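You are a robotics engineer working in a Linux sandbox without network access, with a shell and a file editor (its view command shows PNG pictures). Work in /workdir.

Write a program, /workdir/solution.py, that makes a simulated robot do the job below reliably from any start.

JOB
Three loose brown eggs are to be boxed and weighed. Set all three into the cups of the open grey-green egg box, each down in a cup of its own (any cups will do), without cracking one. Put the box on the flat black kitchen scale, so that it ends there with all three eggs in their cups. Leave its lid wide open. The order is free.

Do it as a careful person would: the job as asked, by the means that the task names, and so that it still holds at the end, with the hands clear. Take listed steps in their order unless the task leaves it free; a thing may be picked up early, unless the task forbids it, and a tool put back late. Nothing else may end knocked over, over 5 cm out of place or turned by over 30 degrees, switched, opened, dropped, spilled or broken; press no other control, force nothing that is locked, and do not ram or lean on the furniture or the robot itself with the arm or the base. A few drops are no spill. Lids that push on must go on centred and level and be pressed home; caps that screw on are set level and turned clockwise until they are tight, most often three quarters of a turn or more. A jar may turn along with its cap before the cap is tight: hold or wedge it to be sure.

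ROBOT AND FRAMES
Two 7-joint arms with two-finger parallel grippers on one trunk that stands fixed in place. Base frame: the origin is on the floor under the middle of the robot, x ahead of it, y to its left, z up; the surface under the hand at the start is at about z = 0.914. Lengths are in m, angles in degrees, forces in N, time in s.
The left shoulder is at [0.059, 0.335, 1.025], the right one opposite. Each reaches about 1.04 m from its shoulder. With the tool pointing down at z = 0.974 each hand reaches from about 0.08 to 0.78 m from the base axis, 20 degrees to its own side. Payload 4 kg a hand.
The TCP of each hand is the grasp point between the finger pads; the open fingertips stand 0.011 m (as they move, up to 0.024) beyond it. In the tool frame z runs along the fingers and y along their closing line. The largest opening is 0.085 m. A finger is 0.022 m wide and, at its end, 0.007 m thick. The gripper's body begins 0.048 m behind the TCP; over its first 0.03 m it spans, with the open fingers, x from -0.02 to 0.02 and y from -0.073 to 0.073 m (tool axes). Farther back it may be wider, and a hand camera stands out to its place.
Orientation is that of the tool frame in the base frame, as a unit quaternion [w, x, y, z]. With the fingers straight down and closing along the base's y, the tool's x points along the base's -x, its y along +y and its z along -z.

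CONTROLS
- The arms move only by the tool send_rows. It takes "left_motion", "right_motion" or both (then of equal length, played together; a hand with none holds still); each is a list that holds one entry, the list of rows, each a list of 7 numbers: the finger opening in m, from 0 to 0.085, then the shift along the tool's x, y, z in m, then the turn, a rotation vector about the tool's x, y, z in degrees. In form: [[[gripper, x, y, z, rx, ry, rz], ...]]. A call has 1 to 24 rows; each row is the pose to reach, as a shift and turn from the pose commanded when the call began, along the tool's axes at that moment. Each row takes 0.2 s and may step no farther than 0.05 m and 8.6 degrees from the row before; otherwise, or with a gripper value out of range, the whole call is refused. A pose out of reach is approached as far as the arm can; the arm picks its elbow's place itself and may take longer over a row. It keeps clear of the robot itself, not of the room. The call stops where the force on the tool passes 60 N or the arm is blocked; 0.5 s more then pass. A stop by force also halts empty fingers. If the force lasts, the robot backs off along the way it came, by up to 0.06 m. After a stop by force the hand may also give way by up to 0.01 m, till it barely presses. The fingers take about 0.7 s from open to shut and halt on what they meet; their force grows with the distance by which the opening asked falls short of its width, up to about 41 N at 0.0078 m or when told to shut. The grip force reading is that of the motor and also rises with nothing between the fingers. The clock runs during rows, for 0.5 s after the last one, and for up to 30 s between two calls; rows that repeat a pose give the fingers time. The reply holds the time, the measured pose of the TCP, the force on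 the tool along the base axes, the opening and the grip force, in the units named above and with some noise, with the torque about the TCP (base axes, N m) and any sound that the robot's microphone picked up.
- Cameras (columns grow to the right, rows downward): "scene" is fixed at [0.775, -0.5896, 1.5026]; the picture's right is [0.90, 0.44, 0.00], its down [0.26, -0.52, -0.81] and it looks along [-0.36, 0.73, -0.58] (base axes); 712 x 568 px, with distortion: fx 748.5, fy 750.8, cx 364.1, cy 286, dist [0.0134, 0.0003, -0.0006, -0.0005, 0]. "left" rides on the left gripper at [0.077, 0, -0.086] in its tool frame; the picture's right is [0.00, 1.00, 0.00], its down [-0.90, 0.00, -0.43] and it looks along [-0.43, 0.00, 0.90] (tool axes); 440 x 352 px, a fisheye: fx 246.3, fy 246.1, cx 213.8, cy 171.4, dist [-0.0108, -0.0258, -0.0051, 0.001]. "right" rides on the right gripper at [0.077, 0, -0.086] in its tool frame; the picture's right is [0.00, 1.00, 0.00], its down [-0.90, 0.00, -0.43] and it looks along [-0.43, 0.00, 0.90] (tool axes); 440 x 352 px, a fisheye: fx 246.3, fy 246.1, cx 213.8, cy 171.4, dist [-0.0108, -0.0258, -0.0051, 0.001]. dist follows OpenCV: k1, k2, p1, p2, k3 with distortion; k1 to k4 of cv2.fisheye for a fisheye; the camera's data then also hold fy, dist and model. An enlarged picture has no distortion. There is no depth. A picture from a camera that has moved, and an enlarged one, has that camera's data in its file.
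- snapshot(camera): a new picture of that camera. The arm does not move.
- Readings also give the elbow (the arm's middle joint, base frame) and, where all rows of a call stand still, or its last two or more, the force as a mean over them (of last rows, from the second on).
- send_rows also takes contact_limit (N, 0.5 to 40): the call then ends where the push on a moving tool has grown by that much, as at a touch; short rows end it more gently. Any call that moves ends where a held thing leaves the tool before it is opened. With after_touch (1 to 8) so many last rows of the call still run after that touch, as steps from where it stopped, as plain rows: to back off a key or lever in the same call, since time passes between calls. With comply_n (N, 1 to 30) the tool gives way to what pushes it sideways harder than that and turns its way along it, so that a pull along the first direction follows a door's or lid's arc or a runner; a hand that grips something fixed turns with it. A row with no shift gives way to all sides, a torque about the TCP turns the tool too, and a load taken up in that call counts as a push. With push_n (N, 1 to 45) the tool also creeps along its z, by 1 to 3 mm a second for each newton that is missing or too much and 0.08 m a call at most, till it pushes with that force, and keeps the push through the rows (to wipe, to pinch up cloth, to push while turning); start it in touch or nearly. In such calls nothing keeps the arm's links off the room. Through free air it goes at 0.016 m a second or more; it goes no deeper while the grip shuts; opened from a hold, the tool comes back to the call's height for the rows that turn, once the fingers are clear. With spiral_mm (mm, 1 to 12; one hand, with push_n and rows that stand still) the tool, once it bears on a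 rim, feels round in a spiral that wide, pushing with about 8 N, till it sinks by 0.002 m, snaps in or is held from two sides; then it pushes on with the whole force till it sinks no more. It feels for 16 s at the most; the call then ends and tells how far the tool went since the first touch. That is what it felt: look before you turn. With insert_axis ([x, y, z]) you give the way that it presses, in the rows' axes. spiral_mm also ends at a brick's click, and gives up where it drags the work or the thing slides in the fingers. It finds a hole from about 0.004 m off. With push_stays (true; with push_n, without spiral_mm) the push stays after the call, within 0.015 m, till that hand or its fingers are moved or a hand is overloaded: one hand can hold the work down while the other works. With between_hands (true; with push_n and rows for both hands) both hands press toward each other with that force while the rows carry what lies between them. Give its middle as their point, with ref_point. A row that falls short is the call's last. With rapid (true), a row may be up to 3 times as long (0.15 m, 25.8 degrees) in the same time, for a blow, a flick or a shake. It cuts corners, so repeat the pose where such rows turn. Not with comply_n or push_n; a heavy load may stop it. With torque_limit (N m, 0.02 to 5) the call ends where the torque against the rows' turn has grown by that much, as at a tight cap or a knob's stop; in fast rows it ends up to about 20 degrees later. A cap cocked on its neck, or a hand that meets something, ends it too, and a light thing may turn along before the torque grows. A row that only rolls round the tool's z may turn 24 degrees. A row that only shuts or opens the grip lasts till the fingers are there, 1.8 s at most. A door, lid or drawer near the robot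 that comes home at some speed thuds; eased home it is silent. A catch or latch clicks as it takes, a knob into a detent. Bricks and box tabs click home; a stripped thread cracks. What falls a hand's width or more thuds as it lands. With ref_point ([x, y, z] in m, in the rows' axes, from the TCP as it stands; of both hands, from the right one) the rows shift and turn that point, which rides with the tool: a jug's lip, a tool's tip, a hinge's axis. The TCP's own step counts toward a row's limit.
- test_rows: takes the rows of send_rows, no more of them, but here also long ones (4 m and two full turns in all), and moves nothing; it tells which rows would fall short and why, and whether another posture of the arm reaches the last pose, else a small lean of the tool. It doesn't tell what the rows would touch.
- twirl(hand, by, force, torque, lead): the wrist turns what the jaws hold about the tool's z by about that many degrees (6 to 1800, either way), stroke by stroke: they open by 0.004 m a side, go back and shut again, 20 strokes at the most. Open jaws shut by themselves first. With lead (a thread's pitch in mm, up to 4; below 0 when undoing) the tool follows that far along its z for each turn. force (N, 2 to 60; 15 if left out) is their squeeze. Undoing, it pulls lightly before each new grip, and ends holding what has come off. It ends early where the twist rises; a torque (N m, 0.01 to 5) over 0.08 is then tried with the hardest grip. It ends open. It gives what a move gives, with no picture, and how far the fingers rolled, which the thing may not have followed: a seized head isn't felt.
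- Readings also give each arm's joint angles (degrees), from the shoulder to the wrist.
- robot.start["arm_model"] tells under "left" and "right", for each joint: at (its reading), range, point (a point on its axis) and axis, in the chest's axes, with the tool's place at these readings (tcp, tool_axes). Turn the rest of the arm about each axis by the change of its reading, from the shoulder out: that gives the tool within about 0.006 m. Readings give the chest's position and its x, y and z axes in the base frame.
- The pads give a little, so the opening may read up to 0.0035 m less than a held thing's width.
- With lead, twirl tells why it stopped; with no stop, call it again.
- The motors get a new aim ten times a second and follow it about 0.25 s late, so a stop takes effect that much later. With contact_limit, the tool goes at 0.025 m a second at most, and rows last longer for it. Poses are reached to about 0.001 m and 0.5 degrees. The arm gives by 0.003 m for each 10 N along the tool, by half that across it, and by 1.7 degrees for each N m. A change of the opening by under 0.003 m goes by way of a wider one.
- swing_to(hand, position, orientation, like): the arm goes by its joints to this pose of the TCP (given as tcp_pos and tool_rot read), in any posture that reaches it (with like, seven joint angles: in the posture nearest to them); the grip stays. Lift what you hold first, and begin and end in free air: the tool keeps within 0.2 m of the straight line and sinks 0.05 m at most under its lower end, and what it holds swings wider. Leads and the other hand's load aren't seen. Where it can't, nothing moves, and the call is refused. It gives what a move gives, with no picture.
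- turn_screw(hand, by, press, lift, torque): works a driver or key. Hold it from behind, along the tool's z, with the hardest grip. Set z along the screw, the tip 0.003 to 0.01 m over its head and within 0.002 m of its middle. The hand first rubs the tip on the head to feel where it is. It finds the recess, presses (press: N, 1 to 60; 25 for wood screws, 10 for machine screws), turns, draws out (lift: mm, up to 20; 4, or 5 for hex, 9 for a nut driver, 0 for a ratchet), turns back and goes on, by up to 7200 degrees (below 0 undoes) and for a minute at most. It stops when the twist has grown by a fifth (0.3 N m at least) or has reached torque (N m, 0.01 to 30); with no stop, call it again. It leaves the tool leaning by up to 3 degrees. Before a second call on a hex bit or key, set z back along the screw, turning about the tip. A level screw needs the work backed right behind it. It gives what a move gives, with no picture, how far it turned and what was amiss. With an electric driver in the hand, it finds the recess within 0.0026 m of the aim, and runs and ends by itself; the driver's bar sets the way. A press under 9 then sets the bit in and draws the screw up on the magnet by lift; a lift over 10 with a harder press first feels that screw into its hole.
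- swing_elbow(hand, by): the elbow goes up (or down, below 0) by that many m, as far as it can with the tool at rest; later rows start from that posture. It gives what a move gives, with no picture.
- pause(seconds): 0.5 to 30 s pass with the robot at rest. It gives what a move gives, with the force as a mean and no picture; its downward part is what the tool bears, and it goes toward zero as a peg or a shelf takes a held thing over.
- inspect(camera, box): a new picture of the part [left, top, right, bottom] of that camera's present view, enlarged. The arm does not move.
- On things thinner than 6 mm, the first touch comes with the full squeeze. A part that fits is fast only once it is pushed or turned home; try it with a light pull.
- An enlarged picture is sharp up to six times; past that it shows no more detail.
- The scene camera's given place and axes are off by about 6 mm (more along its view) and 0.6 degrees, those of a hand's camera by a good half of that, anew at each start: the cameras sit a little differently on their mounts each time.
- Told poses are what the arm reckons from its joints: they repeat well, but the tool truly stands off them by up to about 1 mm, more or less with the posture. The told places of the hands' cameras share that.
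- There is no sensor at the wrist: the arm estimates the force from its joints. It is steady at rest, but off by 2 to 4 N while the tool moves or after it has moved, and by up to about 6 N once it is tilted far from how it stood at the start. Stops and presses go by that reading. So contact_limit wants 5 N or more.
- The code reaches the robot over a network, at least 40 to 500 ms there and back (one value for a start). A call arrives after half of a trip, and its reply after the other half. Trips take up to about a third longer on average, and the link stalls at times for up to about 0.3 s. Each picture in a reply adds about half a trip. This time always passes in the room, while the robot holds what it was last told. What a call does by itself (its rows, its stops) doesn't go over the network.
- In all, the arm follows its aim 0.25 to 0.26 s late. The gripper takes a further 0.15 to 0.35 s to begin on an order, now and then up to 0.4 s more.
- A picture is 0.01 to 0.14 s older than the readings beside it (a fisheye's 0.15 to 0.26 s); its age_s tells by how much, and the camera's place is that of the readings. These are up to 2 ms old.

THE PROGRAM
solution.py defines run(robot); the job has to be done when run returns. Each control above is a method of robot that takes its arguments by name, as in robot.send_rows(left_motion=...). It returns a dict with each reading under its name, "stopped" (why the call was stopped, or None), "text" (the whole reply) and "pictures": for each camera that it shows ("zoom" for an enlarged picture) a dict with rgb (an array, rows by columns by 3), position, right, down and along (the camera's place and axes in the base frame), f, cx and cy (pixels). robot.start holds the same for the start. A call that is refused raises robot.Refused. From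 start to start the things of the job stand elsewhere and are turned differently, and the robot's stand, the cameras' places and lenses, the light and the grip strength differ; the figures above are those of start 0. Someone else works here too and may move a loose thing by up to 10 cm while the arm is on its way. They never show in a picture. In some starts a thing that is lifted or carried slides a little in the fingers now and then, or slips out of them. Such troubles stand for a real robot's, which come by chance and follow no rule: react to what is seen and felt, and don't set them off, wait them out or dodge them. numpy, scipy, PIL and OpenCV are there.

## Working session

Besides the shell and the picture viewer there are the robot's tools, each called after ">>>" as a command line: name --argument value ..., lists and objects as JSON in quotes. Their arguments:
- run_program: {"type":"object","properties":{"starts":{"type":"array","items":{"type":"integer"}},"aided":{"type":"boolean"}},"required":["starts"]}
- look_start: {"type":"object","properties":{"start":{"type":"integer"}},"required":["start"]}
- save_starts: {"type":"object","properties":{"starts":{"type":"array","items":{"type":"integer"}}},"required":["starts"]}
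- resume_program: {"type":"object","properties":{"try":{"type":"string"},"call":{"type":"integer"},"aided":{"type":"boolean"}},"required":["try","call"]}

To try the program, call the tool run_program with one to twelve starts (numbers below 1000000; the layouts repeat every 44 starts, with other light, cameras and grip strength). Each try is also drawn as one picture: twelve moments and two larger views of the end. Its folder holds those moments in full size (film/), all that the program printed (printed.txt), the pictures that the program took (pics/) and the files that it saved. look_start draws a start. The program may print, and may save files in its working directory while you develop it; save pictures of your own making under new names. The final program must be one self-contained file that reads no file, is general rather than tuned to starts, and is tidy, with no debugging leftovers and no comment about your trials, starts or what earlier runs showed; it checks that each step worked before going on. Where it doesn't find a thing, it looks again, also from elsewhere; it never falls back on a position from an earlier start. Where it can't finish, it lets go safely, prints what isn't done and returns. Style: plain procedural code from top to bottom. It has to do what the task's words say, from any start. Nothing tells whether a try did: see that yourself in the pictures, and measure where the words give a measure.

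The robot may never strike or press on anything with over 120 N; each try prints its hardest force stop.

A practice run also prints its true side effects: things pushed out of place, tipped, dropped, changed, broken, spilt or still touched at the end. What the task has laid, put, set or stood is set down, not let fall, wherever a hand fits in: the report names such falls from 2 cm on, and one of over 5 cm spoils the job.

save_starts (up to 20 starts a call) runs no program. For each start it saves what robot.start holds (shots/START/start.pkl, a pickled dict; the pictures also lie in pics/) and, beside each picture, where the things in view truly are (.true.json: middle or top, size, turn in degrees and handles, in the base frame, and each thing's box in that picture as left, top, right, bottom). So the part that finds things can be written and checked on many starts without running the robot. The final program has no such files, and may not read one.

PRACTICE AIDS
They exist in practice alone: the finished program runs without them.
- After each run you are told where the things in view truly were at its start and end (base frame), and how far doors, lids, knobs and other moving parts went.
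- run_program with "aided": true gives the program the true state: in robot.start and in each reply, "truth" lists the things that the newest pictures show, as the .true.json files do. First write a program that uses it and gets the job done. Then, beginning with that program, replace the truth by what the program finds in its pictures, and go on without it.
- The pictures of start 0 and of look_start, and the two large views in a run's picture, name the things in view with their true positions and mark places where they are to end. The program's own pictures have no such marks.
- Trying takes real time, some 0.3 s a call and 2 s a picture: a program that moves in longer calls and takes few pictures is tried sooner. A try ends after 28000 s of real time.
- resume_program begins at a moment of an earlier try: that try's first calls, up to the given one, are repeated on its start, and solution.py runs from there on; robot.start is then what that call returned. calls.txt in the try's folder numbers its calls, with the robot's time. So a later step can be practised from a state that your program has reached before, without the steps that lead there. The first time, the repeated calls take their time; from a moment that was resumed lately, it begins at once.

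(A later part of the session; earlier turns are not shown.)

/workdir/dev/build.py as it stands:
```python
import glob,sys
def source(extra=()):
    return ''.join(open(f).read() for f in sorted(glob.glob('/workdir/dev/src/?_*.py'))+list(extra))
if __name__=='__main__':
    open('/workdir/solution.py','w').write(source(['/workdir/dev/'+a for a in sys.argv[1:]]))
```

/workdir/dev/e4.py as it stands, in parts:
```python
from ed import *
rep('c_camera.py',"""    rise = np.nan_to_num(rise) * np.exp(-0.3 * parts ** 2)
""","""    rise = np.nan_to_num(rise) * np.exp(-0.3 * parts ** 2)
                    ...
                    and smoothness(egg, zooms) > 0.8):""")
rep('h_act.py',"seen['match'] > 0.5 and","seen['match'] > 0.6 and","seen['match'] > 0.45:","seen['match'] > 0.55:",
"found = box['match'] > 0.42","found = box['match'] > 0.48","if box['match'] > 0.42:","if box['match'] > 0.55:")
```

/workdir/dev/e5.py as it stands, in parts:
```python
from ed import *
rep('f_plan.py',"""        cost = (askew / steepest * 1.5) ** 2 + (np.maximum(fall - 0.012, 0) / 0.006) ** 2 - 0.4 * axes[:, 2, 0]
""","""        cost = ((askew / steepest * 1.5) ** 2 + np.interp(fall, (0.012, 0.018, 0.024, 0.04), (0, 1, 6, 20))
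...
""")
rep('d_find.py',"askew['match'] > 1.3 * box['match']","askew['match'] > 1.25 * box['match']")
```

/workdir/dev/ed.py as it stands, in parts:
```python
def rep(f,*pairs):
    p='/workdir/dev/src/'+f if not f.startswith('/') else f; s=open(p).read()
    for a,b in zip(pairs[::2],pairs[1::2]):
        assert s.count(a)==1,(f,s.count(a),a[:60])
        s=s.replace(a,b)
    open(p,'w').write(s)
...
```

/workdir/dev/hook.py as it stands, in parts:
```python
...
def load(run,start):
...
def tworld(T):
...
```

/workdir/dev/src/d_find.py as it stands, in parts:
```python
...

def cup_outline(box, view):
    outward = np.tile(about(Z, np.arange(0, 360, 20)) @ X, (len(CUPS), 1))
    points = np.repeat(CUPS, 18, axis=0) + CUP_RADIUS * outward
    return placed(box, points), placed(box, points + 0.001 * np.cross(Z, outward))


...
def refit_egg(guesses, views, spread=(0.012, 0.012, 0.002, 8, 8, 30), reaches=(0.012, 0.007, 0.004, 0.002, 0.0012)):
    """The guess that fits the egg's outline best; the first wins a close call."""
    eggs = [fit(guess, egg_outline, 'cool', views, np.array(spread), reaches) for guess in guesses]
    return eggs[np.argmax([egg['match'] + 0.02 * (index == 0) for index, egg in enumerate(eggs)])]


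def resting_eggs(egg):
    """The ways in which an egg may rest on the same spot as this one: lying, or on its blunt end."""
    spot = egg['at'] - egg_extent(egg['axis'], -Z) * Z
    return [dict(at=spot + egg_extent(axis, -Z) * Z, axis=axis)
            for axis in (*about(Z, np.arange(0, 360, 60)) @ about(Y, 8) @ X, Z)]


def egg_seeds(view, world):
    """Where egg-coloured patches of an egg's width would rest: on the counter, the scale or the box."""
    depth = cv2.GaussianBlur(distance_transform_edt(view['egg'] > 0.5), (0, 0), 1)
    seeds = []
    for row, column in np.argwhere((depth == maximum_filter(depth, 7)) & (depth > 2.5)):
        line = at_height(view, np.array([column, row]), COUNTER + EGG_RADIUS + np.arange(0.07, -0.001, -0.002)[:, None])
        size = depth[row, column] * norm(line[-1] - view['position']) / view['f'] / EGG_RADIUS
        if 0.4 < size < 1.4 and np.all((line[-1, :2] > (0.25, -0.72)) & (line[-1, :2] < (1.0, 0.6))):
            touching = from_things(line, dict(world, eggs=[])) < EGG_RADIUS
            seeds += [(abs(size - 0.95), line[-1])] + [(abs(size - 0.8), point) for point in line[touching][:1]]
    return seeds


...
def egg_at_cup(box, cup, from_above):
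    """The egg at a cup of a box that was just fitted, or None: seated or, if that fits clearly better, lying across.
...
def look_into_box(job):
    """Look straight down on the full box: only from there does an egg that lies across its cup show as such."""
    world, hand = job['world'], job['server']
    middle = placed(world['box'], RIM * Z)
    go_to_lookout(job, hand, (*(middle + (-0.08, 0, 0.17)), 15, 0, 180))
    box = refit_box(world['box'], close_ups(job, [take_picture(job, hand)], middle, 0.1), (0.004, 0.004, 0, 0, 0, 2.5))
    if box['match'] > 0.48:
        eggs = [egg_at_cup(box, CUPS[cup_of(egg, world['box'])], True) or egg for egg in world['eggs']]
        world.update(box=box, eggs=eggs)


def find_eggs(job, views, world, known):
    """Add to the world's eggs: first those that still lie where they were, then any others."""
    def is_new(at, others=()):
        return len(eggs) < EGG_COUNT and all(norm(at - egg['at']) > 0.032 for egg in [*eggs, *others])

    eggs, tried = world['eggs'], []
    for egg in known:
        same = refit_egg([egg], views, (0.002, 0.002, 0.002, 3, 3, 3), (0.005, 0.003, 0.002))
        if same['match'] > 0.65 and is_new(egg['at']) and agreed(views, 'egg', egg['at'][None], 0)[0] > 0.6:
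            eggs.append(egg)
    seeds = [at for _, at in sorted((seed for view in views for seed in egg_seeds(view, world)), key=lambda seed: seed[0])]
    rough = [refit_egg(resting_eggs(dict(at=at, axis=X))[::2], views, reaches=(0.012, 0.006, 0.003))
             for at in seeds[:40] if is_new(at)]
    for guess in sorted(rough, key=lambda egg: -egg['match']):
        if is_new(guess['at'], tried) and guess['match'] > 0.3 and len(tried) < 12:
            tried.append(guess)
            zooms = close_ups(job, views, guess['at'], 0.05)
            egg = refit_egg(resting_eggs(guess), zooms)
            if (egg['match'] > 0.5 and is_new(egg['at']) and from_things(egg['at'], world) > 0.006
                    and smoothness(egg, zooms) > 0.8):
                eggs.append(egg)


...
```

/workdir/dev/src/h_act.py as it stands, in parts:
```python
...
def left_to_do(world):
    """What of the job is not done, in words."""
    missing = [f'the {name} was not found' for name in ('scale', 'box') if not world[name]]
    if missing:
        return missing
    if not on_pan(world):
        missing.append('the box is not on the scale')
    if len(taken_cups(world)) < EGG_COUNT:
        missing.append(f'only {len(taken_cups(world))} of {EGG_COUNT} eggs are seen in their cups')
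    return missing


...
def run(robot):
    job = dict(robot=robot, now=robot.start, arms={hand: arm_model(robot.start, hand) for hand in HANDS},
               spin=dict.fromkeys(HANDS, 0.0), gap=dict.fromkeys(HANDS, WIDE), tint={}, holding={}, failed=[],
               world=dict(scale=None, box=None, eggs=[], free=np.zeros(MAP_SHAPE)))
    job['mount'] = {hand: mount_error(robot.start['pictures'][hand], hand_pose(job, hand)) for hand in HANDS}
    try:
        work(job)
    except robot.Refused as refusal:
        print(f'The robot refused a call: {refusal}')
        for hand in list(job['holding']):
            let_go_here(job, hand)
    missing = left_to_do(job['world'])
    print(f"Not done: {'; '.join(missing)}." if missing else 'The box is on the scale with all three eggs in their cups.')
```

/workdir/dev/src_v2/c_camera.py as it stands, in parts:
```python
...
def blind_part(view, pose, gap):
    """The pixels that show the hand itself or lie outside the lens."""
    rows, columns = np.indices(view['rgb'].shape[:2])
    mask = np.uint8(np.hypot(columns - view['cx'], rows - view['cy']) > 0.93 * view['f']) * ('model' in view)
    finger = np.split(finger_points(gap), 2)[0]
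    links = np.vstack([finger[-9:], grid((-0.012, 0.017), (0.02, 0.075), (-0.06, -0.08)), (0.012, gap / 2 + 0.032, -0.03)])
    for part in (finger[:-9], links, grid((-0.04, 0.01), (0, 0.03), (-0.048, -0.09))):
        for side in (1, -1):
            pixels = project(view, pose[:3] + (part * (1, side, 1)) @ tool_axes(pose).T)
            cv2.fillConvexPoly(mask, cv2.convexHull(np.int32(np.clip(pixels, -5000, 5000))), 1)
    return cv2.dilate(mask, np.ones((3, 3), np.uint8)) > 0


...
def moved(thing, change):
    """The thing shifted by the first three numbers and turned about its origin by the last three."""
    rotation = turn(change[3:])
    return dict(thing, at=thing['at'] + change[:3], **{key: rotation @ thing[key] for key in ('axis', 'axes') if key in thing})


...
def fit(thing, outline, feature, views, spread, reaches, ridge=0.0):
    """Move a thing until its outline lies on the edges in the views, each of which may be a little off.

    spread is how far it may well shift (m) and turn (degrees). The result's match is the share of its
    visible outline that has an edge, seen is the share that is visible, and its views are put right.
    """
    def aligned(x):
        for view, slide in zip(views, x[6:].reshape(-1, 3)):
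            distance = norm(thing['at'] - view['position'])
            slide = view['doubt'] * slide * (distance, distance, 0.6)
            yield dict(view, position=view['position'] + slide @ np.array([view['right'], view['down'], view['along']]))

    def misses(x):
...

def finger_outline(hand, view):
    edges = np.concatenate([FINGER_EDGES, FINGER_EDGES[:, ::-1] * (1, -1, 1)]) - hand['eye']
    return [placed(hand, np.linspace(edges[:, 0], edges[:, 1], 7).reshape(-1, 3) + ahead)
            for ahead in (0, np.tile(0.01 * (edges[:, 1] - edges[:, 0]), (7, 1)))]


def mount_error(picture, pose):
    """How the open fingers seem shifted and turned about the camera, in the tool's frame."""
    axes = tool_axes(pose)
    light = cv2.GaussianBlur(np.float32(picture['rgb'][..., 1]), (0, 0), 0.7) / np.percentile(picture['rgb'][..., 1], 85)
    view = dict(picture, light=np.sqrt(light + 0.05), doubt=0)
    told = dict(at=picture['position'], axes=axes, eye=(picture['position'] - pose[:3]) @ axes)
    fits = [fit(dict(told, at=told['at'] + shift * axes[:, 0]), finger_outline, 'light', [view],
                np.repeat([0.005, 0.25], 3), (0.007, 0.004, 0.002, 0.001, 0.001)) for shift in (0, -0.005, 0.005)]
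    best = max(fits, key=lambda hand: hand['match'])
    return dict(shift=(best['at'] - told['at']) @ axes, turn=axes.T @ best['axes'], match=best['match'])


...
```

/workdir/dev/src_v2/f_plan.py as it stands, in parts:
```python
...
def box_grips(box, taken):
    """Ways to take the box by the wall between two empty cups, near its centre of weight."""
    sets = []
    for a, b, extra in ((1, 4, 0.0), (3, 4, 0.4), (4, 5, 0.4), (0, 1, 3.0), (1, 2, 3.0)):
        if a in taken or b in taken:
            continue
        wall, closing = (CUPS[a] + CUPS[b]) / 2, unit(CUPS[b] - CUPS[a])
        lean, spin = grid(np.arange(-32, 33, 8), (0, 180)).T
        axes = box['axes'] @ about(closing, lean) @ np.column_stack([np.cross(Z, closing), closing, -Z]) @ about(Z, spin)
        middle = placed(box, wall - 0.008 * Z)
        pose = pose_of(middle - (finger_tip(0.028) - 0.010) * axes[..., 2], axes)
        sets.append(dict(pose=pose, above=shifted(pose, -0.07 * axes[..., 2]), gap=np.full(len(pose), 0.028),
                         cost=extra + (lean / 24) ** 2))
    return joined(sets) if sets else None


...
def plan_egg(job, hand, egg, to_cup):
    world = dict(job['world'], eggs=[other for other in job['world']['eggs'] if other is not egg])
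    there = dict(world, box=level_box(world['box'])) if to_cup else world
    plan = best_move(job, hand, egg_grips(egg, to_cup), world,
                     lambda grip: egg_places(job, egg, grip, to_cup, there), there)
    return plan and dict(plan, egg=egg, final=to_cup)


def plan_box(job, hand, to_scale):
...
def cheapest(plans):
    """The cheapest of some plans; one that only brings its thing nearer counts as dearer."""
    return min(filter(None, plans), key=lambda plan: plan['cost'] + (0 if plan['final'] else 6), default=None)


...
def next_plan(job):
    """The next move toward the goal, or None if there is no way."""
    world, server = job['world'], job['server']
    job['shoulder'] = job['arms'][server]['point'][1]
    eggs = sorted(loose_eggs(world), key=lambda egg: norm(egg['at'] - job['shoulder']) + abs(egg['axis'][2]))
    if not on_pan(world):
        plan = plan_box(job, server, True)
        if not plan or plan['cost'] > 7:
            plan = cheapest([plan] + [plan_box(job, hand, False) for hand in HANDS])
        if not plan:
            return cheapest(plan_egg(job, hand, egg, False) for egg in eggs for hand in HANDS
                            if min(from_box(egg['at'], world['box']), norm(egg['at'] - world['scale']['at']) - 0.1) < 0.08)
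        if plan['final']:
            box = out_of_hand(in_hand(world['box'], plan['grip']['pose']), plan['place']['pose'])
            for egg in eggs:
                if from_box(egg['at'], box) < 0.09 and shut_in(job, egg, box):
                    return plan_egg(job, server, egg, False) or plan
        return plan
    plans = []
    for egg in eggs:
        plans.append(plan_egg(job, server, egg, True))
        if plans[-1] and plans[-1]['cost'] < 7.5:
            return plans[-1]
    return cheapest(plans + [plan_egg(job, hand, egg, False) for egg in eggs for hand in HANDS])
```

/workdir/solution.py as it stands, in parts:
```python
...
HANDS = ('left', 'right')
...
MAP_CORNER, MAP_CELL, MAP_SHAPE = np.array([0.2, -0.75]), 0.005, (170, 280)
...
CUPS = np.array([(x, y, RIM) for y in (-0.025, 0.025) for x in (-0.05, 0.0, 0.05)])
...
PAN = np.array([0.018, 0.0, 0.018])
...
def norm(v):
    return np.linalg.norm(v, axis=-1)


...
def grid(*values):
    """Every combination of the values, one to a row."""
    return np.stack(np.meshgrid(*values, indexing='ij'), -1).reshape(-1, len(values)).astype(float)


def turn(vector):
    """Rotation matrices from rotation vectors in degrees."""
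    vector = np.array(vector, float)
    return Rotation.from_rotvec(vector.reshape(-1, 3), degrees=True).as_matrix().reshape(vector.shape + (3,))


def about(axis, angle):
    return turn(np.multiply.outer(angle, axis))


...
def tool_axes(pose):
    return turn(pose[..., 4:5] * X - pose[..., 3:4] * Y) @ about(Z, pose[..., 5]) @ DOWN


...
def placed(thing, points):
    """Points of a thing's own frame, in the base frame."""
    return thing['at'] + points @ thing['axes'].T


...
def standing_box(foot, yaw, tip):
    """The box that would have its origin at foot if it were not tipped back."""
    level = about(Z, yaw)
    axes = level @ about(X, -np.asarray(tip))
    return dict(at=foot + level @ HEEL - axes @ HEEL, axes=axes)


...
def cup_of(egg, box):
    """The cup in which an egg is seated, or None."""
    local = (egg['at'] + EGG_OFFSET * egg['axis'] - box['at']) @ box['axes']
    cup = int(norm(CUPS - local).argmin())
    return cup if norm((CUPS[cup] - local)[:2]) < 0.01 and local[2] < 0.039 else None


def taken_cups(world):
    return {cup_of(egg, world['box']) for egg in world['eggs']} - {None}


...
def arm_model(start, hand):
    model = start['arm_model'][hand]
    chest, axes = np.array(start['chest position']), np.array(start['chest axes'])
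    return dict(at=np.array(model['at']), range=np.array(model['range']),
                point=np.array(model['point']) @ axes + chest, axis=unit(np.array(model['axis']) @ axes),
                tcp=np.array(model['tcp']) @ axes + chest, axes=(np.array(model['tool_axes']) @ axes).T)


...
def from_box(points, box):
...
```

```bash
cd /workdir/dev; python - <<'E'
from ed import *
rep('c_camera.py',"""    links = np.vstack([finger[-9:], grid((-0.012, 0.017), (0.02, 0.075), (-0.06, -0.08)), (0.012, gap / 2 + 0.032, -0.03)])
""","""    knuckle = (0.012, gap / 2 + 0.032, -0.03)
    links = np.vstack([finger[-9:], knuckle, grid((-0.012, 0.017), (0.02, 0.075), (-0.06, -0.08))])
""","""    rotation = turn(change[3:])
    return dict(thing, at=thing['at'] + change[:3], **{key: rotation @ thing[key] for key in ('axis', 'axes') if key in thing})
""","""    turned = {key: turn(change[3:]) @ thing[key] for key in ('axis', 'axes') if key in thing}
    return dict(thing, at=thing['at'] + change[:3], **turned)
""","""    axes = tool_axes(pose)
    light = cv2.GaussianBlur(np.float32(picture['rgb'][..., 1]), (0, 0), 0.7) / np.percentile(picture['rgb'][..., 1], 85)
""","""    axes, green = tool_axes(pose), np.float32(picture['rgb'][..., 1])
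    light = cv2.GaussianBlur(green, (0, 0), 0.7) / np.percentile(green, 85)
""","def finger_outline(hand, view):\n","def finger_outline(hand, _view):\n",
"""    spread is how far it may well shift (m) and turn (degrees). The result's match is the share of its
""","""    outline(thing, view) gives points on the outline and, for each, a point a little farther along it.
    spread is how far the thing may well shift (m) and turn (degrees). The result's match is the share of its
""")
rep('d_find.py',"def cup_outline(box, view):","def cup_outline(box, _view):",
"""    seeds = [at for _, at in sorted((seed for view in views for seed in egg_seeds(view, world)), key=lambda seed: seed[0])]
    rough = [refit_egg(resting_eggs(dict(at=at, axis=X))[::2], views, reaches=(0.012, 0.006, 0.003))
             for at in seeds[:40] if is_new(at)]
""","""    seeds = sorted((seed for view in views for seed in egg_seeds(view, world)), key=lambda seed: seed[0])
    rough = [refit_egg(resting_eggs(dict(at=at, axis=X))[::2], views, reaches=(0.012, 0.006, 0.003))
             for _, at in seeds[:40] if is_new(at)]
""","""        eggs = [egg_at_cup(box, CUPS[cup_of(egg, world['box'])], True) or egg for egg in world['eggs']]
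        world.update(box=box, eggs=eggs)
""","""        before = {cup_of(egg, world['box']): egg for egg in world['eggs']}
        world.update(box=box, eggs=[egg_at_cup(box, CUPS[cup], True) or before[cup] for cup in taken_cups(world)])
""",
'''    """Where egg-coloured patches of an egg's width would rest: on the counter, the scale or the box."""''',
'''    """Where egg-coloured patches would rest (on the counter, the scale or the box), each after its misfit in size."""''')
rep('f_plan.py',"""        axes = box['axes'] @ about(closing, lean) @ np.column_stack([np.cross(Z, closing), closing, -Z]) @ about(Z, spin)
""","""        upright = np.column_stack([np.cross(Z, closing), closing, -Z])
        axes = box['axes'] @ about(closing, lean) @ upright @ about(Z, spin)
""","""            return cheapest(plan_egg(job, hand, egg, False) for egg in eggs for hand in HANDS
                            if min(from_box(egg['at'], world['box']), norm(egg['at'] - world['scale']['at']) - 0.1) < 0.08)
""","""            in_the_way = [egg for egg in eggs
                          if from_box(egg['at'], world['box']) < 0.08 or norm(egg['at'] - world['scale']['at']) < 0.18]
            return cheapest(plan_egg(job, hand, egg, False) for egg in in_the_way for hand in HANDS)
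""")
rep('h_act.py',"""    print(f"Not done: {'; '.join(missing)}." if missing else 'The box is on the scale with all three eggs in their cups.')
""","""    if missing:
        print(f"Not done: {'; '.join(missing)}.")
    else:
        print('The box is on the scale with all three eggs in their cups.')
""")
E
python build.py; awk 'length>120' ../solution.py | wc -l; python - <<'E'
from hook import *
import scipy; print(scipy.__version__)
L=load(42,88); s=L[0][2]
job=dict(now=s,arms={h:arm_model(s,h) for h in HANDS},spin=dict.fromkeys(HANDS,0.0),failed=[],holding={},server='left')
job['shoulder']=job['arms']['left']['point'][1]
w=tworld(s['truth']); w['free']=np.zeros(MAP_SHAPE); job['world']=w
print('no free counter:',bool(plan_box(job,'left',False)),bool(plan_egg(job,'left',w['eggs'][0],False)))
w['eggs'].append(dict(at=placed(w['scale'],PAN)+0.02*Z,axis=X)); w['free']+=1
print('egg on the pan:',bool(plan_box(job,'left',True))); p=next_plan(job); print(p and ('egg' in p,p['final'],p['grip']['pose']))
w['eggs']=[]; w['box']=standing_box(placed(w['scale'],PAN),-90,16); print('no eggs:',next_plan(job))
E
```

```text
0
1.16.1
no free counter: False False
egg on the pan: False
(False, False, array([ 0.69 , -0.037,  0.964, 15.38 , -4.41 , 74.   ]))
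no eggs: None
```

```bash
cd /workdir/dev; python build.py; md5sum ../solution.py; grep -n "truth\|pickle\|open(" ../solution.py; cp ../solution.py clean_043.py
```

```text
2ab0fc19e16003034b657ff863f2b96e  ../solution.py
```

>>> run_program --starts '[112,113,114,115,116,117,118,119,120,121,122,123]'

```text
start 112: the program ran to its end; ended at 287 s after 167 calls; force stops 0; side effects: none; picture: runs/043_start112/film.png
truly, at the start (base frame, m): egg middle [0.532, -0.126, 0.933], turned 125.0 degrees; egg box middle [0.734, -0.148, 0.943], turned -135.0 degrees; egg middle [0.364, 0.088, 0.941], turned 87.0 degrees; egg middle [0.455, -0.518, 0.933], turned 135.0 degrees; kitchen scale pan top [0.723, 0.18, 0.932], turned -90.0 degrees; kitchen scale tare button middle [0.619, 0.125, 0.933], slid to -0.0 (shut 0.0, open 0.002); tea towel middle [0.449, 0.26, 0.917], its own corners [[0.354, 0.122, 0.915], [0.36, 0.121, 0.917], [0.36, 0.131, 0.918], [0.357, 0.132, 0.919]], 26% lying open; kitchen scale middle [0.705, 0.18, 0.923], turned -90.0 degrees
truly, at the end (base frame, m): egg middle [0.709, 0.237, 0.963], turned -114.0 degrees; egg box middle [0.722, 0.182, 0.949], turned -104.0 degrees; egg middle [0.685, 0.139, 0.963], turned 74.0 degrees; egg middle [0.757, 0.226, 0.963], turned 167.0 degrees; kitchen scale pan top [0.723, 0.18, 0.932], turned -90.0 degrees; tea towel middle [0.449, 0.26, 0.917], its own corners [[0.354, 0.122, 0.915], [0.36, 0.121, 0.917], [0.36, 0.131, 0.918], [0.357, 0.132, 0.919]], 26% lying open; kitchen scale tare button middle [0.619, 0.125, 0.933], slid to -0.0 (shut 0.0, open 0.002)
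truly, parts that move: kitchen scale tare button slides from 0 (shut) to 2 (open) mm: -0 at the start, -0 to -0 on the way, -0 at the end; egg box lid turns from 0 (shut) to 150 (open) degrees: 150 at the start, 150 to 150 on the way, 150 at the end; dial turns from 0 (shut) to 355 (open) degrees: 0 at the start, 0 to 0 on the way, 0 at the end; tomato ketchup bottle flip lid turns from 0 (shut) to 150 (open) degrees: -0 at the start, -0 to -0 on the way, -0 at the end
The box is on the scale with all three eggs in their cups.

start 113: the program ran to its end; ended at 239 s after 144 calls; force stops 0; side effects: none; picture: runs/043_start113/film.png
truly, at the start (base frame, m): egg middle [0.811, 0.077, 0.933], turned 167.0 degrees; egg box middle [0.473, -0.208, 0.943], turned -51.0 degrees; egg middle [0.435, -0.066, 0.941], turned 41.0 degrees; egg middle [0.545, -0.47, 0.933], turned 157.0 degrees; kitchen scale pan top [0.773, 0.23, 0.932], turned -90.0 degrees; trivet middle [0.54, 0.62, 0.923], turned -90.0 degrees; tea towel middle [0.499, 0.31, 0.917], its own corners [[0.404, 0.172, 0.915], [0.41, 0.171, 0.917], [0.41, 0.181, 0.918], [0.407, 0.182, 0.919]], 26% lying open; egg box lid middle [0.561, -0.136, 0.935], turned to 150.0 degrees (shut 0.0, open 150.0); oven glove middle [0.799, 0.471, 0.928], turned 5.0 degrees
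truly, at the end (base frame, m): egg middle [0.771, 0.175, 0.963], turned -124.0 degrees; egg box middle [0.766, 0.232, 0.949], turned -60.0 degrees; egg middle [0.719, 0.264, 0.963], turned 77.0 degrees; egg middle [0.763, 0.288, 0.962], turned -166.0 degrees; kitchen scale pan top [0.773, 0.23, 0.932], turned -90.0 degrees; tea towel middle [0.499, 0.31, 0.917], its own corners [[0.404, 0.172, 0.915], [0.41, 0.171, 0.917], [0.41, 0.181, 0.918], [0.407, 0.182, 0.919]], 26% lying open
truly, parts that move: egg box lid turns from 0 (shut) to 150 (open) degrees: 150 at the start, 150 to 150 on the way, 150 at the end; kitchen scale tare button slides from 0 (shut) to 2 (open) mm: -0 at the start, -0 to -0 on the way, -0 at the end; tomato ketchup bottle flip lid turns from 0 (shut) to 150 (open) degrees: -0 at the start, -0 to -0 on the way, -0 at the end
The box is on the scale with all three eggs in their cups.

start 114: the program ran to its end; ended at 285 s after 146 calls; force stops 0; side effects: none; picture: runs/043_start114/film.png
truly, at the start (base frame, m): egg middle [0.529, 0.039, 0.933], turned -9.0 degrees; egg box middle [0.726, -0.07, 0.943], turned -141.0 degrees; egg middle [0.453, 0.117, 0.941], turned 47.0 degrees; egg middle [0.453, -0.299, 0.933], turned 39.0 degrees; kitchen scale pan top [0.723, 0.23, 0.932], turned -90.0 degrees; tea towel middle [0.449, 0.31, 0.917], its own corners [[0.354, 0.172, 0.915], [0.36, 0.171, 0.917], [0.36, 0.181, 0.918], [0.357, 0.182, 0.919]], 26% lying open; kitchen scale tare button middle [0.619, 0.175, 0.933], slid to -0.0 (shut 0.0, open 0.002)
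truly, at the end (base frame, m): egg middle [0.684, 0.191, 0.963], turned 11.0 degrees; egg box middle [0.722, 0.232, 0.949], turned -106.0 degrees; egg middle [0.712, 0.287, 0.963], turned 30.0 degrees; egg middle [0.731, 0.177, 0.963], turned 127.0 degrees; kitchen scale pan top [0.723, 0.23, 0.932], turned -90.0 degrees; tea towel middle [0.449, 0.31, 0.917], its own corners [[0.354, 0.172, 0.915], [0.36, 0.171, 0.917], [0.36, 0.181, 0.918], [0.357, 0.182, 0.919]], 26% lying open; kitchen scale tare button middle [0.619, 0.175, 0.933], slid to -0.0 (shut 0.0, open 0.002)
truly, parts that move: kitchen scale tare button slides from 0 (shut) to 2 (open) mm: -0 at the start, -0 to -0 on the way, -0 at the end; egg box lid turns from 0 (shut) to 150 (open) degrees: 150 at the start, 150 to 150 on the way, 150 at the end; tomato ketchup bottle flip lid turns from 0 (shut) to 150 (open) degrees: -0 at the start, -0 to -0 on the way, -0 at the end; dial turns from 0 (shut) to 355 (open) degrees: 0 at the start, 0 to 0 on the way, 0 at the end
The box is on the scale with all three eggs in their cups.

start 115: the program ran to its end; ended at 236 s after 141 calls; force stops 0; side effects: none; picture: runs/043_start115/film.png
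truly, at the start (base frame, m): egg middle [0.667, 0.077, 0.933], turned 76.0 degrees; egg box middle [0.754, -0.178, 0.943], turned -139.0 degrees; egg middle [0.411, -0.01, 0.941], turned 123.0 degrees; egg middle [0.63, -0.351, 0.933], turned -127.0 degrees; kitchen scale pan top [0.773, 0.23, 0.932], turned -90.0 degrees; tea towel middle [0.499, 0.31, 0.917], its own corners [[0.404, 0.172, 0.915], [0.41, 0.171, 0.917], [0.41, 0.181, 0.918], [0.407, 0.182, 0.919]], 26% lying open; kitchen scale tare button middle [0.669, 0.175, 0.933], slid to -0.0 (shut 0.0, open 0.002); kitchen scale middle [0.755, 0.23, 0.923], turned -90.0 degrees
truly, at the end (base frame, m): egg middle [0.744, 0.18, 0.963], turned -14.0 degrees; egg box middle [0.768, 0.232, 0.949], turned -89.0 degrees; egg middle [0.792, 0.284, 0.963], turned 162.0 degrees; egg middle [0.742, 0.281, 0.963], turned 89.0 degrees; kitchen scale pan top [0.773, 0.23, 0.932], turned -90.0 degrees; tea towel middle [0.499, 0.31, 0.917], its own corners [[0.404, 0.172, 0.915], [0.41, 0.171, 0.917], [0.41, 0.181, 0.918], [0.407, 0.182, 0.919]], 26% lying open
truly, parts that move: kitchen scale tare button slides from 0 (shut) to 2 (open) mm: -0 at the start, -0 to -0 on the way, -0 at the end; egg box lid turns from 0 (shut) to 150 (open) degrees: 150 at the start, 150 to 150 on the way, 150 at the end; dial turns from 0 (shut) to 355 (open) degrees: 0 at the start, 0 to 0 on the way, 0 at the end; tomato ketchup bottle flip lid turns from 0 (shut) to 150 (open) degrees: -0 at the start, -0 to -0 on the way, -0 at the end
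The box is on the scale with all three eggs in their cups.

start 116: the program ran to its end; ended at 351 s after 172 calls; force stops 0; side effects: none; picture: runs/043_start116/film.png
truly, at the start (base frame, m): egg middle [0.763, 0.061, 0.933], turned -17.0 degrees; egg box middle [0.665, -0.214, 0.943], turned -3.0 degrees; egg middle [0.486, -0.047, 0.941], turned -113.0 degrees; egg middle [0.476, -0.25, 0.933], turned 93.0 degrees; kitchen scale pan top [0.773, 0.23, 0.932], turned -90.0 degrees; tea towel middle [0.499, 0.31, 0.917], its own corners [[0.404, 0.172, 0.915], [0.41, 0.171, 0.917], [0.41, 0.181, 0.918], [0.407, 0.183, 0.919]], 26% lying open; egg box lid middle [0.671, -0.1, 0.935], turned to 150.0 degrees (shut 0.0, open 150.0); kitchen scale tare button middle [0.669, 0.175, 0.933], slid to -0.0 (shut 0.0, open 0.002)
truly, at the end (base frame, m): egg middle [0.763, 0.288, 0.963], turned 14.0 degrees; egg box middle [0.765, 0.232, 0.949], turned -61.0 degrees; egg middle [0.719, 0.263, 0.963], turned -58.0 degrees; egg middle [0.768, 0.175, 0.963], turned -176.0 degrees; kitchen scale pan top [0.773, 0.23, 0.932], turned -90.0 degrees; tea towel middle [0.499, 0.31, 0.917], its own corners [[0.404, 0.172, 0.915], [0.41, 0.171, 0.917], [0.41, 0.181, 0.918], [0.407, 0.183, 0.919]], 26% lying open
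truly, parts that move: egg box lid turns from 0 (shut) to 150 (open) degrees: 150 at the start, 150 to 150 on the way, 150 at the end; kitchen scale tare button slides from 0 (shut) to 2 (open) mm: -0 at the start, -0 to -0 on the way, -0 at the end; dial turns from 0 (shut) to 355 (open) degrees: 0 at the start, 0 to 0 on the way, 0 at the end
The box is on the scale with all three eggs in their cups.

start 117: the program ran to its end; ended at 353 s after 393 calls; force stops 0; side effects: eggs egg4 broken; picture: runs/043_start117/film.png
truly, at the start (base frame, m): egg middle [0.701, 0.121, 0.934], turned 143.0 degrees; egg box middle [0.675, -0.119, 0.943], turned -54.0 degrees; egg middle [0.439, -0.097, 0.941], turned 24.0 degrees; egg middle [0.447, -0.147, 0.933], turned -51.0 degrees; kitchen scale pan top [0.773, 0.23, 0.932], turned -90.0 degrees; tea towel middle [0.499, 0.31, 0.917], its own corners [[0.404, 0.172, 0.915], [0.41, 0.171, 0.917], [0.41, 0.181, 0.918], [0.407, 0.182, 0.919]], 26% lying open; egg box lid middle [0.767, -0.053, 0.935], turned to 150.0 degrees (shut 0.0, open 150.0); kitchen scale tare button middle [0.669, 0.175, 0.933], slid to -0.0 (shut 0.0, open 0.002)
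truly, at the end (base frame, m): egg middle [8.106, -54.231, -60.005], turned 143.0 degrees; egg box middle [0.772, 0.231, 0.949], turned -60.0 degrees; egg middle [0.724, 0.264, 0.963], turned 76.0 degrees; egg middle [0.818, 0.2, 0.963], turned 133.0 degrees; kitchen scale pan top [0.773, 0.23, 0.932], turned -90.0 degrees; tea towel middle [0.499, 0.31, 0.917], its own corners [[0.404, 0.172, 0.915], [0.41, 0.171, 0.917], [0.41, 0.181, 0.918], [0.407, 0.182, 0.919]], 26% lying open
truly, parts that move: egg box lid turns from 0 (shut) to 150 (open) degrees: 150 at the start, 150 to 150 on the way, 150 at the end; kitchen scale tare button slides from 0 (shut) to 2 (open) mm: -0 at the start, -0 to -0 on the way, -0 at the end; dial turns from 0 (shut) to 355 (open) degrees: 0 at the start, 0 to 0 on the way, 0 at the end; tomato ketchup bottle flip lid turns from 0 (shut) to 150 (open) degrees: -0 at the start, -0 to -0 on the way, -0 at the end
Not done: only 2 of 3 eggs are seen in their cups.

start 118: the program ran to its end; ended at 291 s after 170 calls; force stops 0; side effects: none; picture: runs/043_start118/film.png
truly, at the start (base frame, m): egg middle [0.75, 0.057, 0.933], turned 63.0 degrees; egg box middle [0.719, -0.122, 0.942], turned -1.0 degrees; egg middle [0.542, -0.064, 0.941], turned 90.0 degrees; egg middle [0.388, -0.203, 0.933], turned 53.0 degrees; kitchen scale pan top [0.723, 0.28, 0.932], turned -90.0 degrees; trivet middle [0.49, 0.67, 0.923], turned -90.0 degrees; tea towel middle [0.449, 0.36, 0.917], its own corners [[0.354, 0.222, 0.915], [0.36, 0.221, 0.917], [0.36, 0.231, 0.918], [0.357, 0.232, 0.919]], 26% lying open
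truly, at the end (base frame, m): egg middle [0.71, 0.228, 0.963], turned -2.0 degrees; egg box middle [0.72, 0.283, 0.949], turned -75.0 degrees; egg middle [0.683, 0.326, 0.963], turned 128.0 degrees; egg middle [0.731, 0.34, 0.963], turned -173.0 degrees; kitchen scale pan top [0.723, 0.28, 0.932], turned -90.0 degrees
truly, parts that move: kitchen scale tare button slides from 0 (shut) to 2 (open) mm: -0 at the start, -0 to -0 on the way, -0 at the end; egg box lid turns from 0 (shut) to 150 (open) degrees: 150 at the start, 150 to 150 on the way, 150 at the end; dial turns from 0 (shut) to 355 (open) degrees: 0 at the start, 0 to 0 on the way, 0 at the end; tomato ketchup bottle flip lid turns from 0 (shut) to 150 (open) degrees: -0 at the start, -0 to -0 on the way, -0 at the end
The box is on the scale with all three eggs in their cups.

start 119: the program ran to its end; ended at 305 s after 150 calls; force stops 0; side effects: none; picture: runs/043_start119/film.png
truly, at the start (base frame, m): egg middle [0.45, 0.133, 0.933], turned 14.0 degrees; egg box middle [0.668, -0.079, 0.943], turned 118.0 degrees; egg middle [0.5, 0.08, 0.941], turned -90.0 degrees; egg middle [0.738, -0.218, 0.933], turned -106.0 degrees; kitchen scale pan top [0.773, 0.28, 0.932], turned -90.0 degrees; egg box lid middle [0.568, -0.132, 0.935], turned to 150.0 degrees (shut 0.0, open 150.0); tea towel middle [0.499, 0.36, 0.917], its own corners [[0.404, 0.222, 0.915], [0.41, 0.221, 0.917], [0.41, 0.231, 0.918], [0.407, 0.232, 0.919]], 26% lying open; kitchen scale tare button middle [0.669, 0.225, 0.933], slid to -0.0 (shut 0.0, open 0.002)
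truly, at the end (base frame, m): egg middle [0.712, 0.278, 0.963], turned -29.0 degrees; egg box middle [0.768, 0.283, 0.949], turned -150.0 degrees; egg middle [0.737, 0.235, 0.963], turned -90.0 degrees; egg middle [0.825, 0.288, 0.963], turned 104.0 degrees; kitchen scale pan top [0.773, 0.28, 0.932], turned -90.0 degrees
truly, parts that move: egg box lid turns from 0 (shut) to 150 (open) degrees: 150 at the start, 150 to 150 on the way, 150 at the end; kitchen scale tare button slides from 0 (shut) to 2 (open) mm: -0 at the start, -0 to -0 on the way, -0 at the end; dial turns from 0 (shut) to 355 (open) degrees: 0 at the start, 0 to 0 on the way, 0 at the end; tomato ketchup bottle flip lid turns from 0 (shut) to 150 (open) degrees: -0 at the start, -0 to -0 on the way, -0 at the end
The box is on the scale with all three eggs in their cups.

start 120: the program ran to its end; ended at 272 s after 144 calls; force stops 0; side effects: none; picture: runs/043_start120/film.png
truly, at the start (base frame, m): egg middle [0.426, -0.115, 0.933], turned -117.0 degrees; egg box middle [0.783, -0.165, 0.943], turned 9.0 degrees; egg middle [0.644, 0.109, 0.941], turned 173.0 degrees; egg middle [0.421, -0.387, 0.933], turned 6.0 degrees; kitchen scale pan top [0.723, 0.23, 0.932], turned -90.0 degrees; tea towel middle [0.449, 0.31, 0.917], its own corners [[0.354, 0.172, 0.915], [0.36, 0.171, 0.917], [0.36, 0.181, 0.918], [0.357, 0.182, 0.919]], 26% lying open; kitchen scale tare button middle [0.619, 0.175, 0.933], slid to -0.0 (shut 0.0, open 0.002); kitchen scale middle [0.705, 0.23, 0.923], turned -90.0 degrees
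truly, at the end (base frame, m): egg middle [0.675, 0.264, 0.962], turned -18.0 degrees; egg box middle [0.722, 0.233, 0.949], turned -60.0 degrees; egg middle [0.768, 0.202, 0.963], turned -138.0 degrees; egg middle [0.721, 0.289, 0.963], turned -155.0 degrees; kitchen scale pan top [0.723, 0.23, 0.932], turned -90.0 degrees; tea towel middle [0.449, 0.31, 0.917], its own corners [[0.354, 0.172, 0.915], [0.36, 0.171, 0.917], [0.36, 0.181, 0.918], [0.357, 0.182, 0.919]], 26% lying open; kitchen scale tare button middle [0.619, 0.175, 0.933], slid to -0.0 (shut 0.0, open 0.002)
truly, parts that move: kitchen scale tare button slides from 0 (shut) to 2 (open) mm: -0 at the start, -0 to -0 on the way, -0 at the end; egg box lid turns from 0 (shut) to 150 (open) degrees: 150 at the start, 150 to 150 on the way, 150 at the end; dial turns from 0 (shut) to 355 (open) degrees: 0 at the start, 0 to 0 on the way, 0 at the end; tomato ketchup bottle flip lid turns from 0 (shut) to 150 (open) degrees: -0 at the start, -0 to -0 on the way, -0 at the end
The box is on the scale with all three eggs in their cups.

start 121: the program ran to its end; ended at 188 s after 117 calls; force stops 0; side effects: none; picture: runs/043_start121/film.png
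truly, at the start (base frame, m): egg middle [0.615, 0.017, 0.94], turned -22.0 degrees; egg box middle [0.741, -0.115, 0.941], turned 33.0 degrees; egg middle [0.418, 0.059, 0.941], turned 99.0 degrees; egg middle [0.419, -0.455, 0.933], turned -131.0 degrees; kitchen scale pan top [0.723, 0.18, 0.932], turned -90.0 degrees; tea towel middle [0.449, 0.26, 0.917], its own corners [[0.354, 0.122, 0.915], [0.36, 0.121, 0.917], [0.36, 0.131, 0.918], [0.357, 0.132, 0.919]], 26% lying open; kitchen scale tare button middle [0.619, 0.125, 0.933], slid to -0.0 (shut 0.0, open 0.002); egg box lid middle [0.678, -0.021, 0.938], turned to 150.0 degrees (shut 0.0, open 150.0); kitchen scale middle [0.705, 0.18, 0.923], turned -90.0 degrees
truly, at the end (base frame, m): egg middle [0.731, 0.238, 0.963], turned 30.0 degrees; egg box middle [0.718, 0.182, 0.949], turned -75.0 degrees; egg middle [0.682, 0.224, 0.963], turned 98.0 degrees; egg middle [0.708, 0.126, 0.962], turned -179.0 degrees; kitchen scale pan top [0.723, 0.18, 0.932], turned -90.0 degrees; tea towel middle [0.449, 0.26, 0.917], its own corners [[0.354, 0.122, 0.915], [0.36, 0.121, 0.917], [0.36, 0.131, 0.918], [0.357, 0.132, 0.919]], 26% lying open; kitchen scale tare button middle [0.619, 0.125, 0.933], slid to -0.0 (shut 0.0, open 0.002)
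truly, parts that move: kitchen scale tare button slides from 0 (shut) to 2 (open) mm: -0 at the start, -0 to -0 on the way, -0 at the end; egg box lid turns from 0 (shut) to 150 (open) degrees: 150 at the start, 150 to 150 on the way, 150 at the end; tomato ketchup bottle flip lid turns from 0 (shut) to 150 (open) degrees: -0 at the start, -0 to -0 on the way, -0 at the end; dial turns from 0 (shut) to 355 (open) degrees: 0 at the start, 0 to 0 on the way, 0 at the end
The box is on the scale with all three eggs in their cups.

start 122: the program ran to its end; ended at 281 s after 145 calls; force stops 0; side effects: none; picture: runs/043_start122/film.png
truly, at the start (base frame, m): egg middle [0.431, -0.051, 0.933], turned -105.0 degrees; egg box middle [0.603, -0.064, 0.943], turned -50.0 degrees; egg middle [0.367, -0.09, 0.941], turned 84.0 degrees; egg middle [0.608, -0.237, 0.933], turned -8.0 degrees; kitchen scale pan top [0.723, 0.23, 0.932], turned -90.0 degrees; tea towel middle [0.449, 0.31, 0.917], its own corners [[0.354, 0.172, 0.915], [0.36, 0.171, 0.917], [0.36, 0.181, 0.918], [0.357, 0.182, 0.919]], 26% lying open; kitchen scale tare button middle [0.619, 0.175, 0.933], slid to -0.0 (shut 0.0, open 0.002); kitchen scale middle [0.705, 0.23, 0.923], turned -90.0 degrees; egg box lid middle [0.689, 0.01, 0.935], turned to 150.0 degrees (shut 0.0, open 150.0); skimmer middle [0.765, -0.385, 0.923], turned 1.0 degrees
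truly, at the end (base frame, m): egg middle [0.708, 0.178, 0.962], turned 4.0 degrees; egg box middle [0.72, 0.235, 0.949], turned -75.0 degrees; egg middle [0.682, 0.277, 0.963], turned 130.0 degrees; egg middle [0.731, 0.291, 0.963], turned -161.0 degrees; kitchen scale pan top [0.723, 0.23, 0.932], turned -90.0 degrees; tea towel middle [0.449, 0.31, 0.917], its own corners [[0.354, 0.172, 0.915], [0.36, 0.171, 0.917], [0.36, 0.181, 0.918], [0.357, 0.182, 0.919]], 26% lying open; kitchen scale tare button middle [0.619, 0.175, 0.933], slid to -0.0 (shut 0.0, open 0.002)
truly, parts that move: kitchen scale tare button slides from 0 (shut) to 2 (open) mm: -0 at the start, -0 to -0 on the way, -0 at the end; egg box lid turns from 0 (shut) to 150 (open) degrees: 150 at the start, 150 to 150 on the way, 150 at the end; dial turns from 0 (shut) to 355 (open) degrees: 0 at the start, 0 to 0 on the way, 0 at the end
The box is on the scale with all three eggs in their cups.

start 123: the program ran to its end; ended at 247 s after 146 calls; force stops 0; side effects: none; picture: runs/043_start123/film.png
truly, at the start (base frame, m): egg middle [0.419, -0.029, 0.933], turned -155.0 degrees; egg box middle [0.682, -0.178, 0.943], turned 59.0 degrees; egg middle [0.393, 0.056, 0.941], turned 4.0 degrees; egg middle [0.518, -0.212, 0.933], turned 61.0 degrees; kitchen scale pan top [0.723, 0.23, 0.932], turned -90.0 degrees; tea towel middle [0.449, 0.31, 0.917], its own corners [[0.354, 0.172, 0.915], [0.36, 0.171, 0.917], [0.36, 0.181, 0.918], [0.357, 0.183, 0.919]], 26% lying open; egg box lid middle [0.584, -0.12, 0.935], turned to 150.0 degrees (shut 0.0, open 150.0); kitchen scale tare button middle [0.619, 0.175, 0.933], slid to -0.0 (shut 0.0, open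 0.002)
truly, at the end (base frame, m): egg middle [0.778, 0.237, 0.962], turned -33.0 degrees; egg box middle [0.723, 0.227, 0.949], turned 164.0 degrees; egg middle [0.681, 0.265, 0.963], turned 39.0 degrees; egg middle [0.666, 0.216, 0.963], turned -164.0 degrees; kitchen scale pan top [0.723, 0.23, 0.932], turned -90.0 degrees; tea towel middle [0.449, 0.31, 0.917], its own corners [[0.354, 0.172, 0.915], [0.36, 0.171, 0.917], [0.36, 0.181, 0.918], [0.357, 0.183, 0.919]], 26% lying open; kitchen scale tare button middle [0.619, 0.175, 0.933], slid to -0.0 (shut 0.0, open 0.002)
truly, parts that move: egg box lid turns from 0 (shut) to 150 (open) degrees: 150 at the start, 150 to 150 on the way, 150 at the end; kitchen scale tare button slides from 0 (shut) to 2 (open) mm: -0 at the start, -0 to -0 on the way, -0 at the end; dial turns from 0 (shut) to 355 (open) degrees: 0 at the start, 0 to 0 on the way, 0 at the end; tomato ketchup bottle flip lid turns from 0 (shut) to 150 (open) degrees: -0 at the start, -0 to -0 on the way, -0 at the end
The box is on the scale with all three eggs in their cups.
```

```bash
cd /workdir/runs/043_start117; head -50 calls.txt | cut -c1-200 | tail -38; grep -n -i "crack\|sound\|heard" calls.txt | head
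```

```text
13 19.4 s inspect
14 19.6 s inspect
15 20.1 s inspect
16 20.3 s inspect
17 23.2 s send_rows
18 26.9 s send_rows
19 27.0 s snapshot
20 29.4 s send_rows
21 30.7 s send_rows
22 33.1 s send_rows
23 34.3 s send_rows
24 35.8 s send_rows
25 39.6 s send_rows
26 39.7 s snapshot
27 41.3 s send_rows
28 42.3 s send_rows
29 44.1 s send_rows
30 45.4 s send_rows
31 47.2 s send_rows
32 52.1 s send_rows
33 54.6 s send_rows
34 54.7 s snapshot
35 54.9 s snapshot
36 55.5 s inspect
37 55.7 s inspect
38 61.7 s send_rows
39 66.3 s send_rows
40 66.5 s snapshot
41 69.0 s send_rows
42 70.3 s send_rows
43 72.7 s send_rows
44 74.4 s send_rows
45 75.9 s send_rows
46 76.7 s send_rows
47 78.2 s send_rows
48 79.1 s send_rows
49 80.3 s send_rows
50 81.1 s send_rows
```

View /workdir/runs/043_start117/film.png

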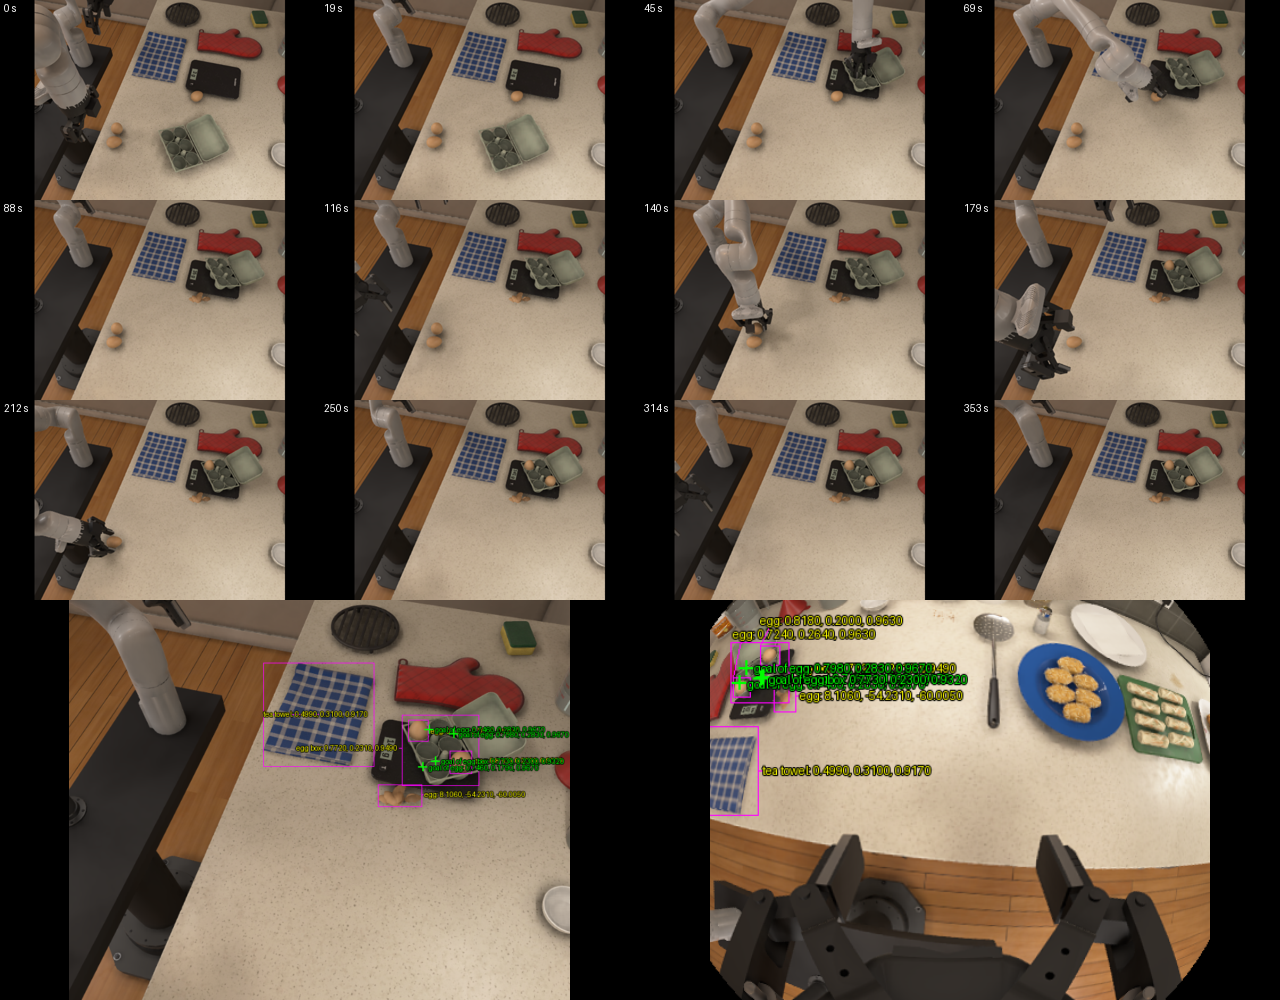

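```bash
cd /workdir/dev; python build.py log.py; cat >> ../solution.py <<'E'
_sv, _cnt = survey, []
def survey(job):
    _cnt.append(1)
    if len(_cnt) == 3: raise KeyError('enough')
    _sv(job)
E
```

```text
(no output)
```

>>> run_program --starts '[117]' --aided true

```text
start 117: the program ran to its end; ended at 92 s after 56 calls; force stops 0; side effects: none; picture: runs/044_start117/film.png
truly, at the start (base frame, m): egg middle [0.701, 0.121, 0.934], turned 143.0 degrees; egg box middle [0.675, -0.119, 0.943], turned -54.0 degrees; egg middle [0.439, -0.097, 0.941], turned 24.0 degrees; egg middle [0.447, -0.147, 0.933], turned -51.0 degrees; kitchen scale pan top [0.773, 0.23, 0.932], turned -90.0 degrees; tea towel middle [0.499, 0.31, 0.917], its own corners [[0.404, 0.172, 0.915], [0.41, 0.171, 0.917], [0.41, 0.181, 0.918], [0.407, 0.182, 0.919]], 26% lying open; egg box lid middle [0.767, -0.053, 0.935], turned to 150.0 degrees (shut 0.0, open 150.0); kitchen scale tare button middle [0.669, 0.175, 0.933], slid to -0.0 (shut 0.0, open 0.002)
truly, at the end (base frame, m): egg middle [0.727, 0.263, 0.963], turned -140.0 degrees; egg box middle [0.775, 0.231, 0.949], turned -59.0 degrees; egg middle [0.439, -0.097, 0.941], turned 24.0 degrees; egg middle [0.447, -0.147, 0.933], turned -51.0 degrees; kitchen scale pan top [0.773, 0.23, 0.932], turned -90.0 degrees; kitchen scale middle [0.755, 0.23, 0.923], turned -90.0 degrees; kitchen scale tare button middle [0.669, 0.175, 0.933], slid to -0.0 (shut 0.0, open 0.002); egg box lid middle [0.871, 0.289, 0.973], turned to 150.0 degrees (shut 0.0, open 150.0); oven glove middle [0.799, 0.471, 0.928], turned 5.0 degrees; tea towel middle [0.499, 0.31, 0.917], its own corners [[0.404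, 0.172, 0.915], [0.41, 0.171, 0.917], [0.41, 0.181, 0.918], [0.407, 0.182, 0.919]], 26% lying open; funnel middle [1.08, 0.27, 0.976], turned -90.0 degrees; lid middle [1.09, 0.11, 1.081], turned -90.0 degrees; glass storage jar middle [1.09, 0.11, 0.996], turned -90.0 degrees; trivet middle [0.54, 0.62, 0.923], turned -90.0 degrees; measuring jug middle [1.08, 0.47, 0.986], turned -70.0 degrees
truly, parts that move: egg box lid turns from 0 (shut) to 150 (open) degrees: 150 at the start, 150 to 150 on the way, 150 at the end; kitchen scale tare button slides from 0 (shut) to 2 (open) mm: -0 at the start, -0 to -0 on the way, -0 at the end; dial turns from 0 (shut) to 355 (open) degrees: 0 at the start, 0 to 0 on the way, 0 at the end; tomato ketchup bottle flip lid turns from 0 (shut) to 150 (open) degrees: -0 at the start, -0 to -0 on the way, -0 at the end
Traceback (most recent call last):
  File "solution.py", line 1617, in run
    _run(_Tap(robot))
    ~~~~^^^^^^^^^^^^^
  File "solution.py", line 1483, in run
    work(job)
    ~~~~^^^^^
  File "solution.py", line 1474, in work
    survey(job)
    ~~~~~~^^^^^
  File "solution.py", line 1623, in survey
    if len(_cnt) == 3: raise KeyError('enough')
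                       ^^^^^^^^^^^^^^^^^^^^^^^^
KeyError: 'enough'
```

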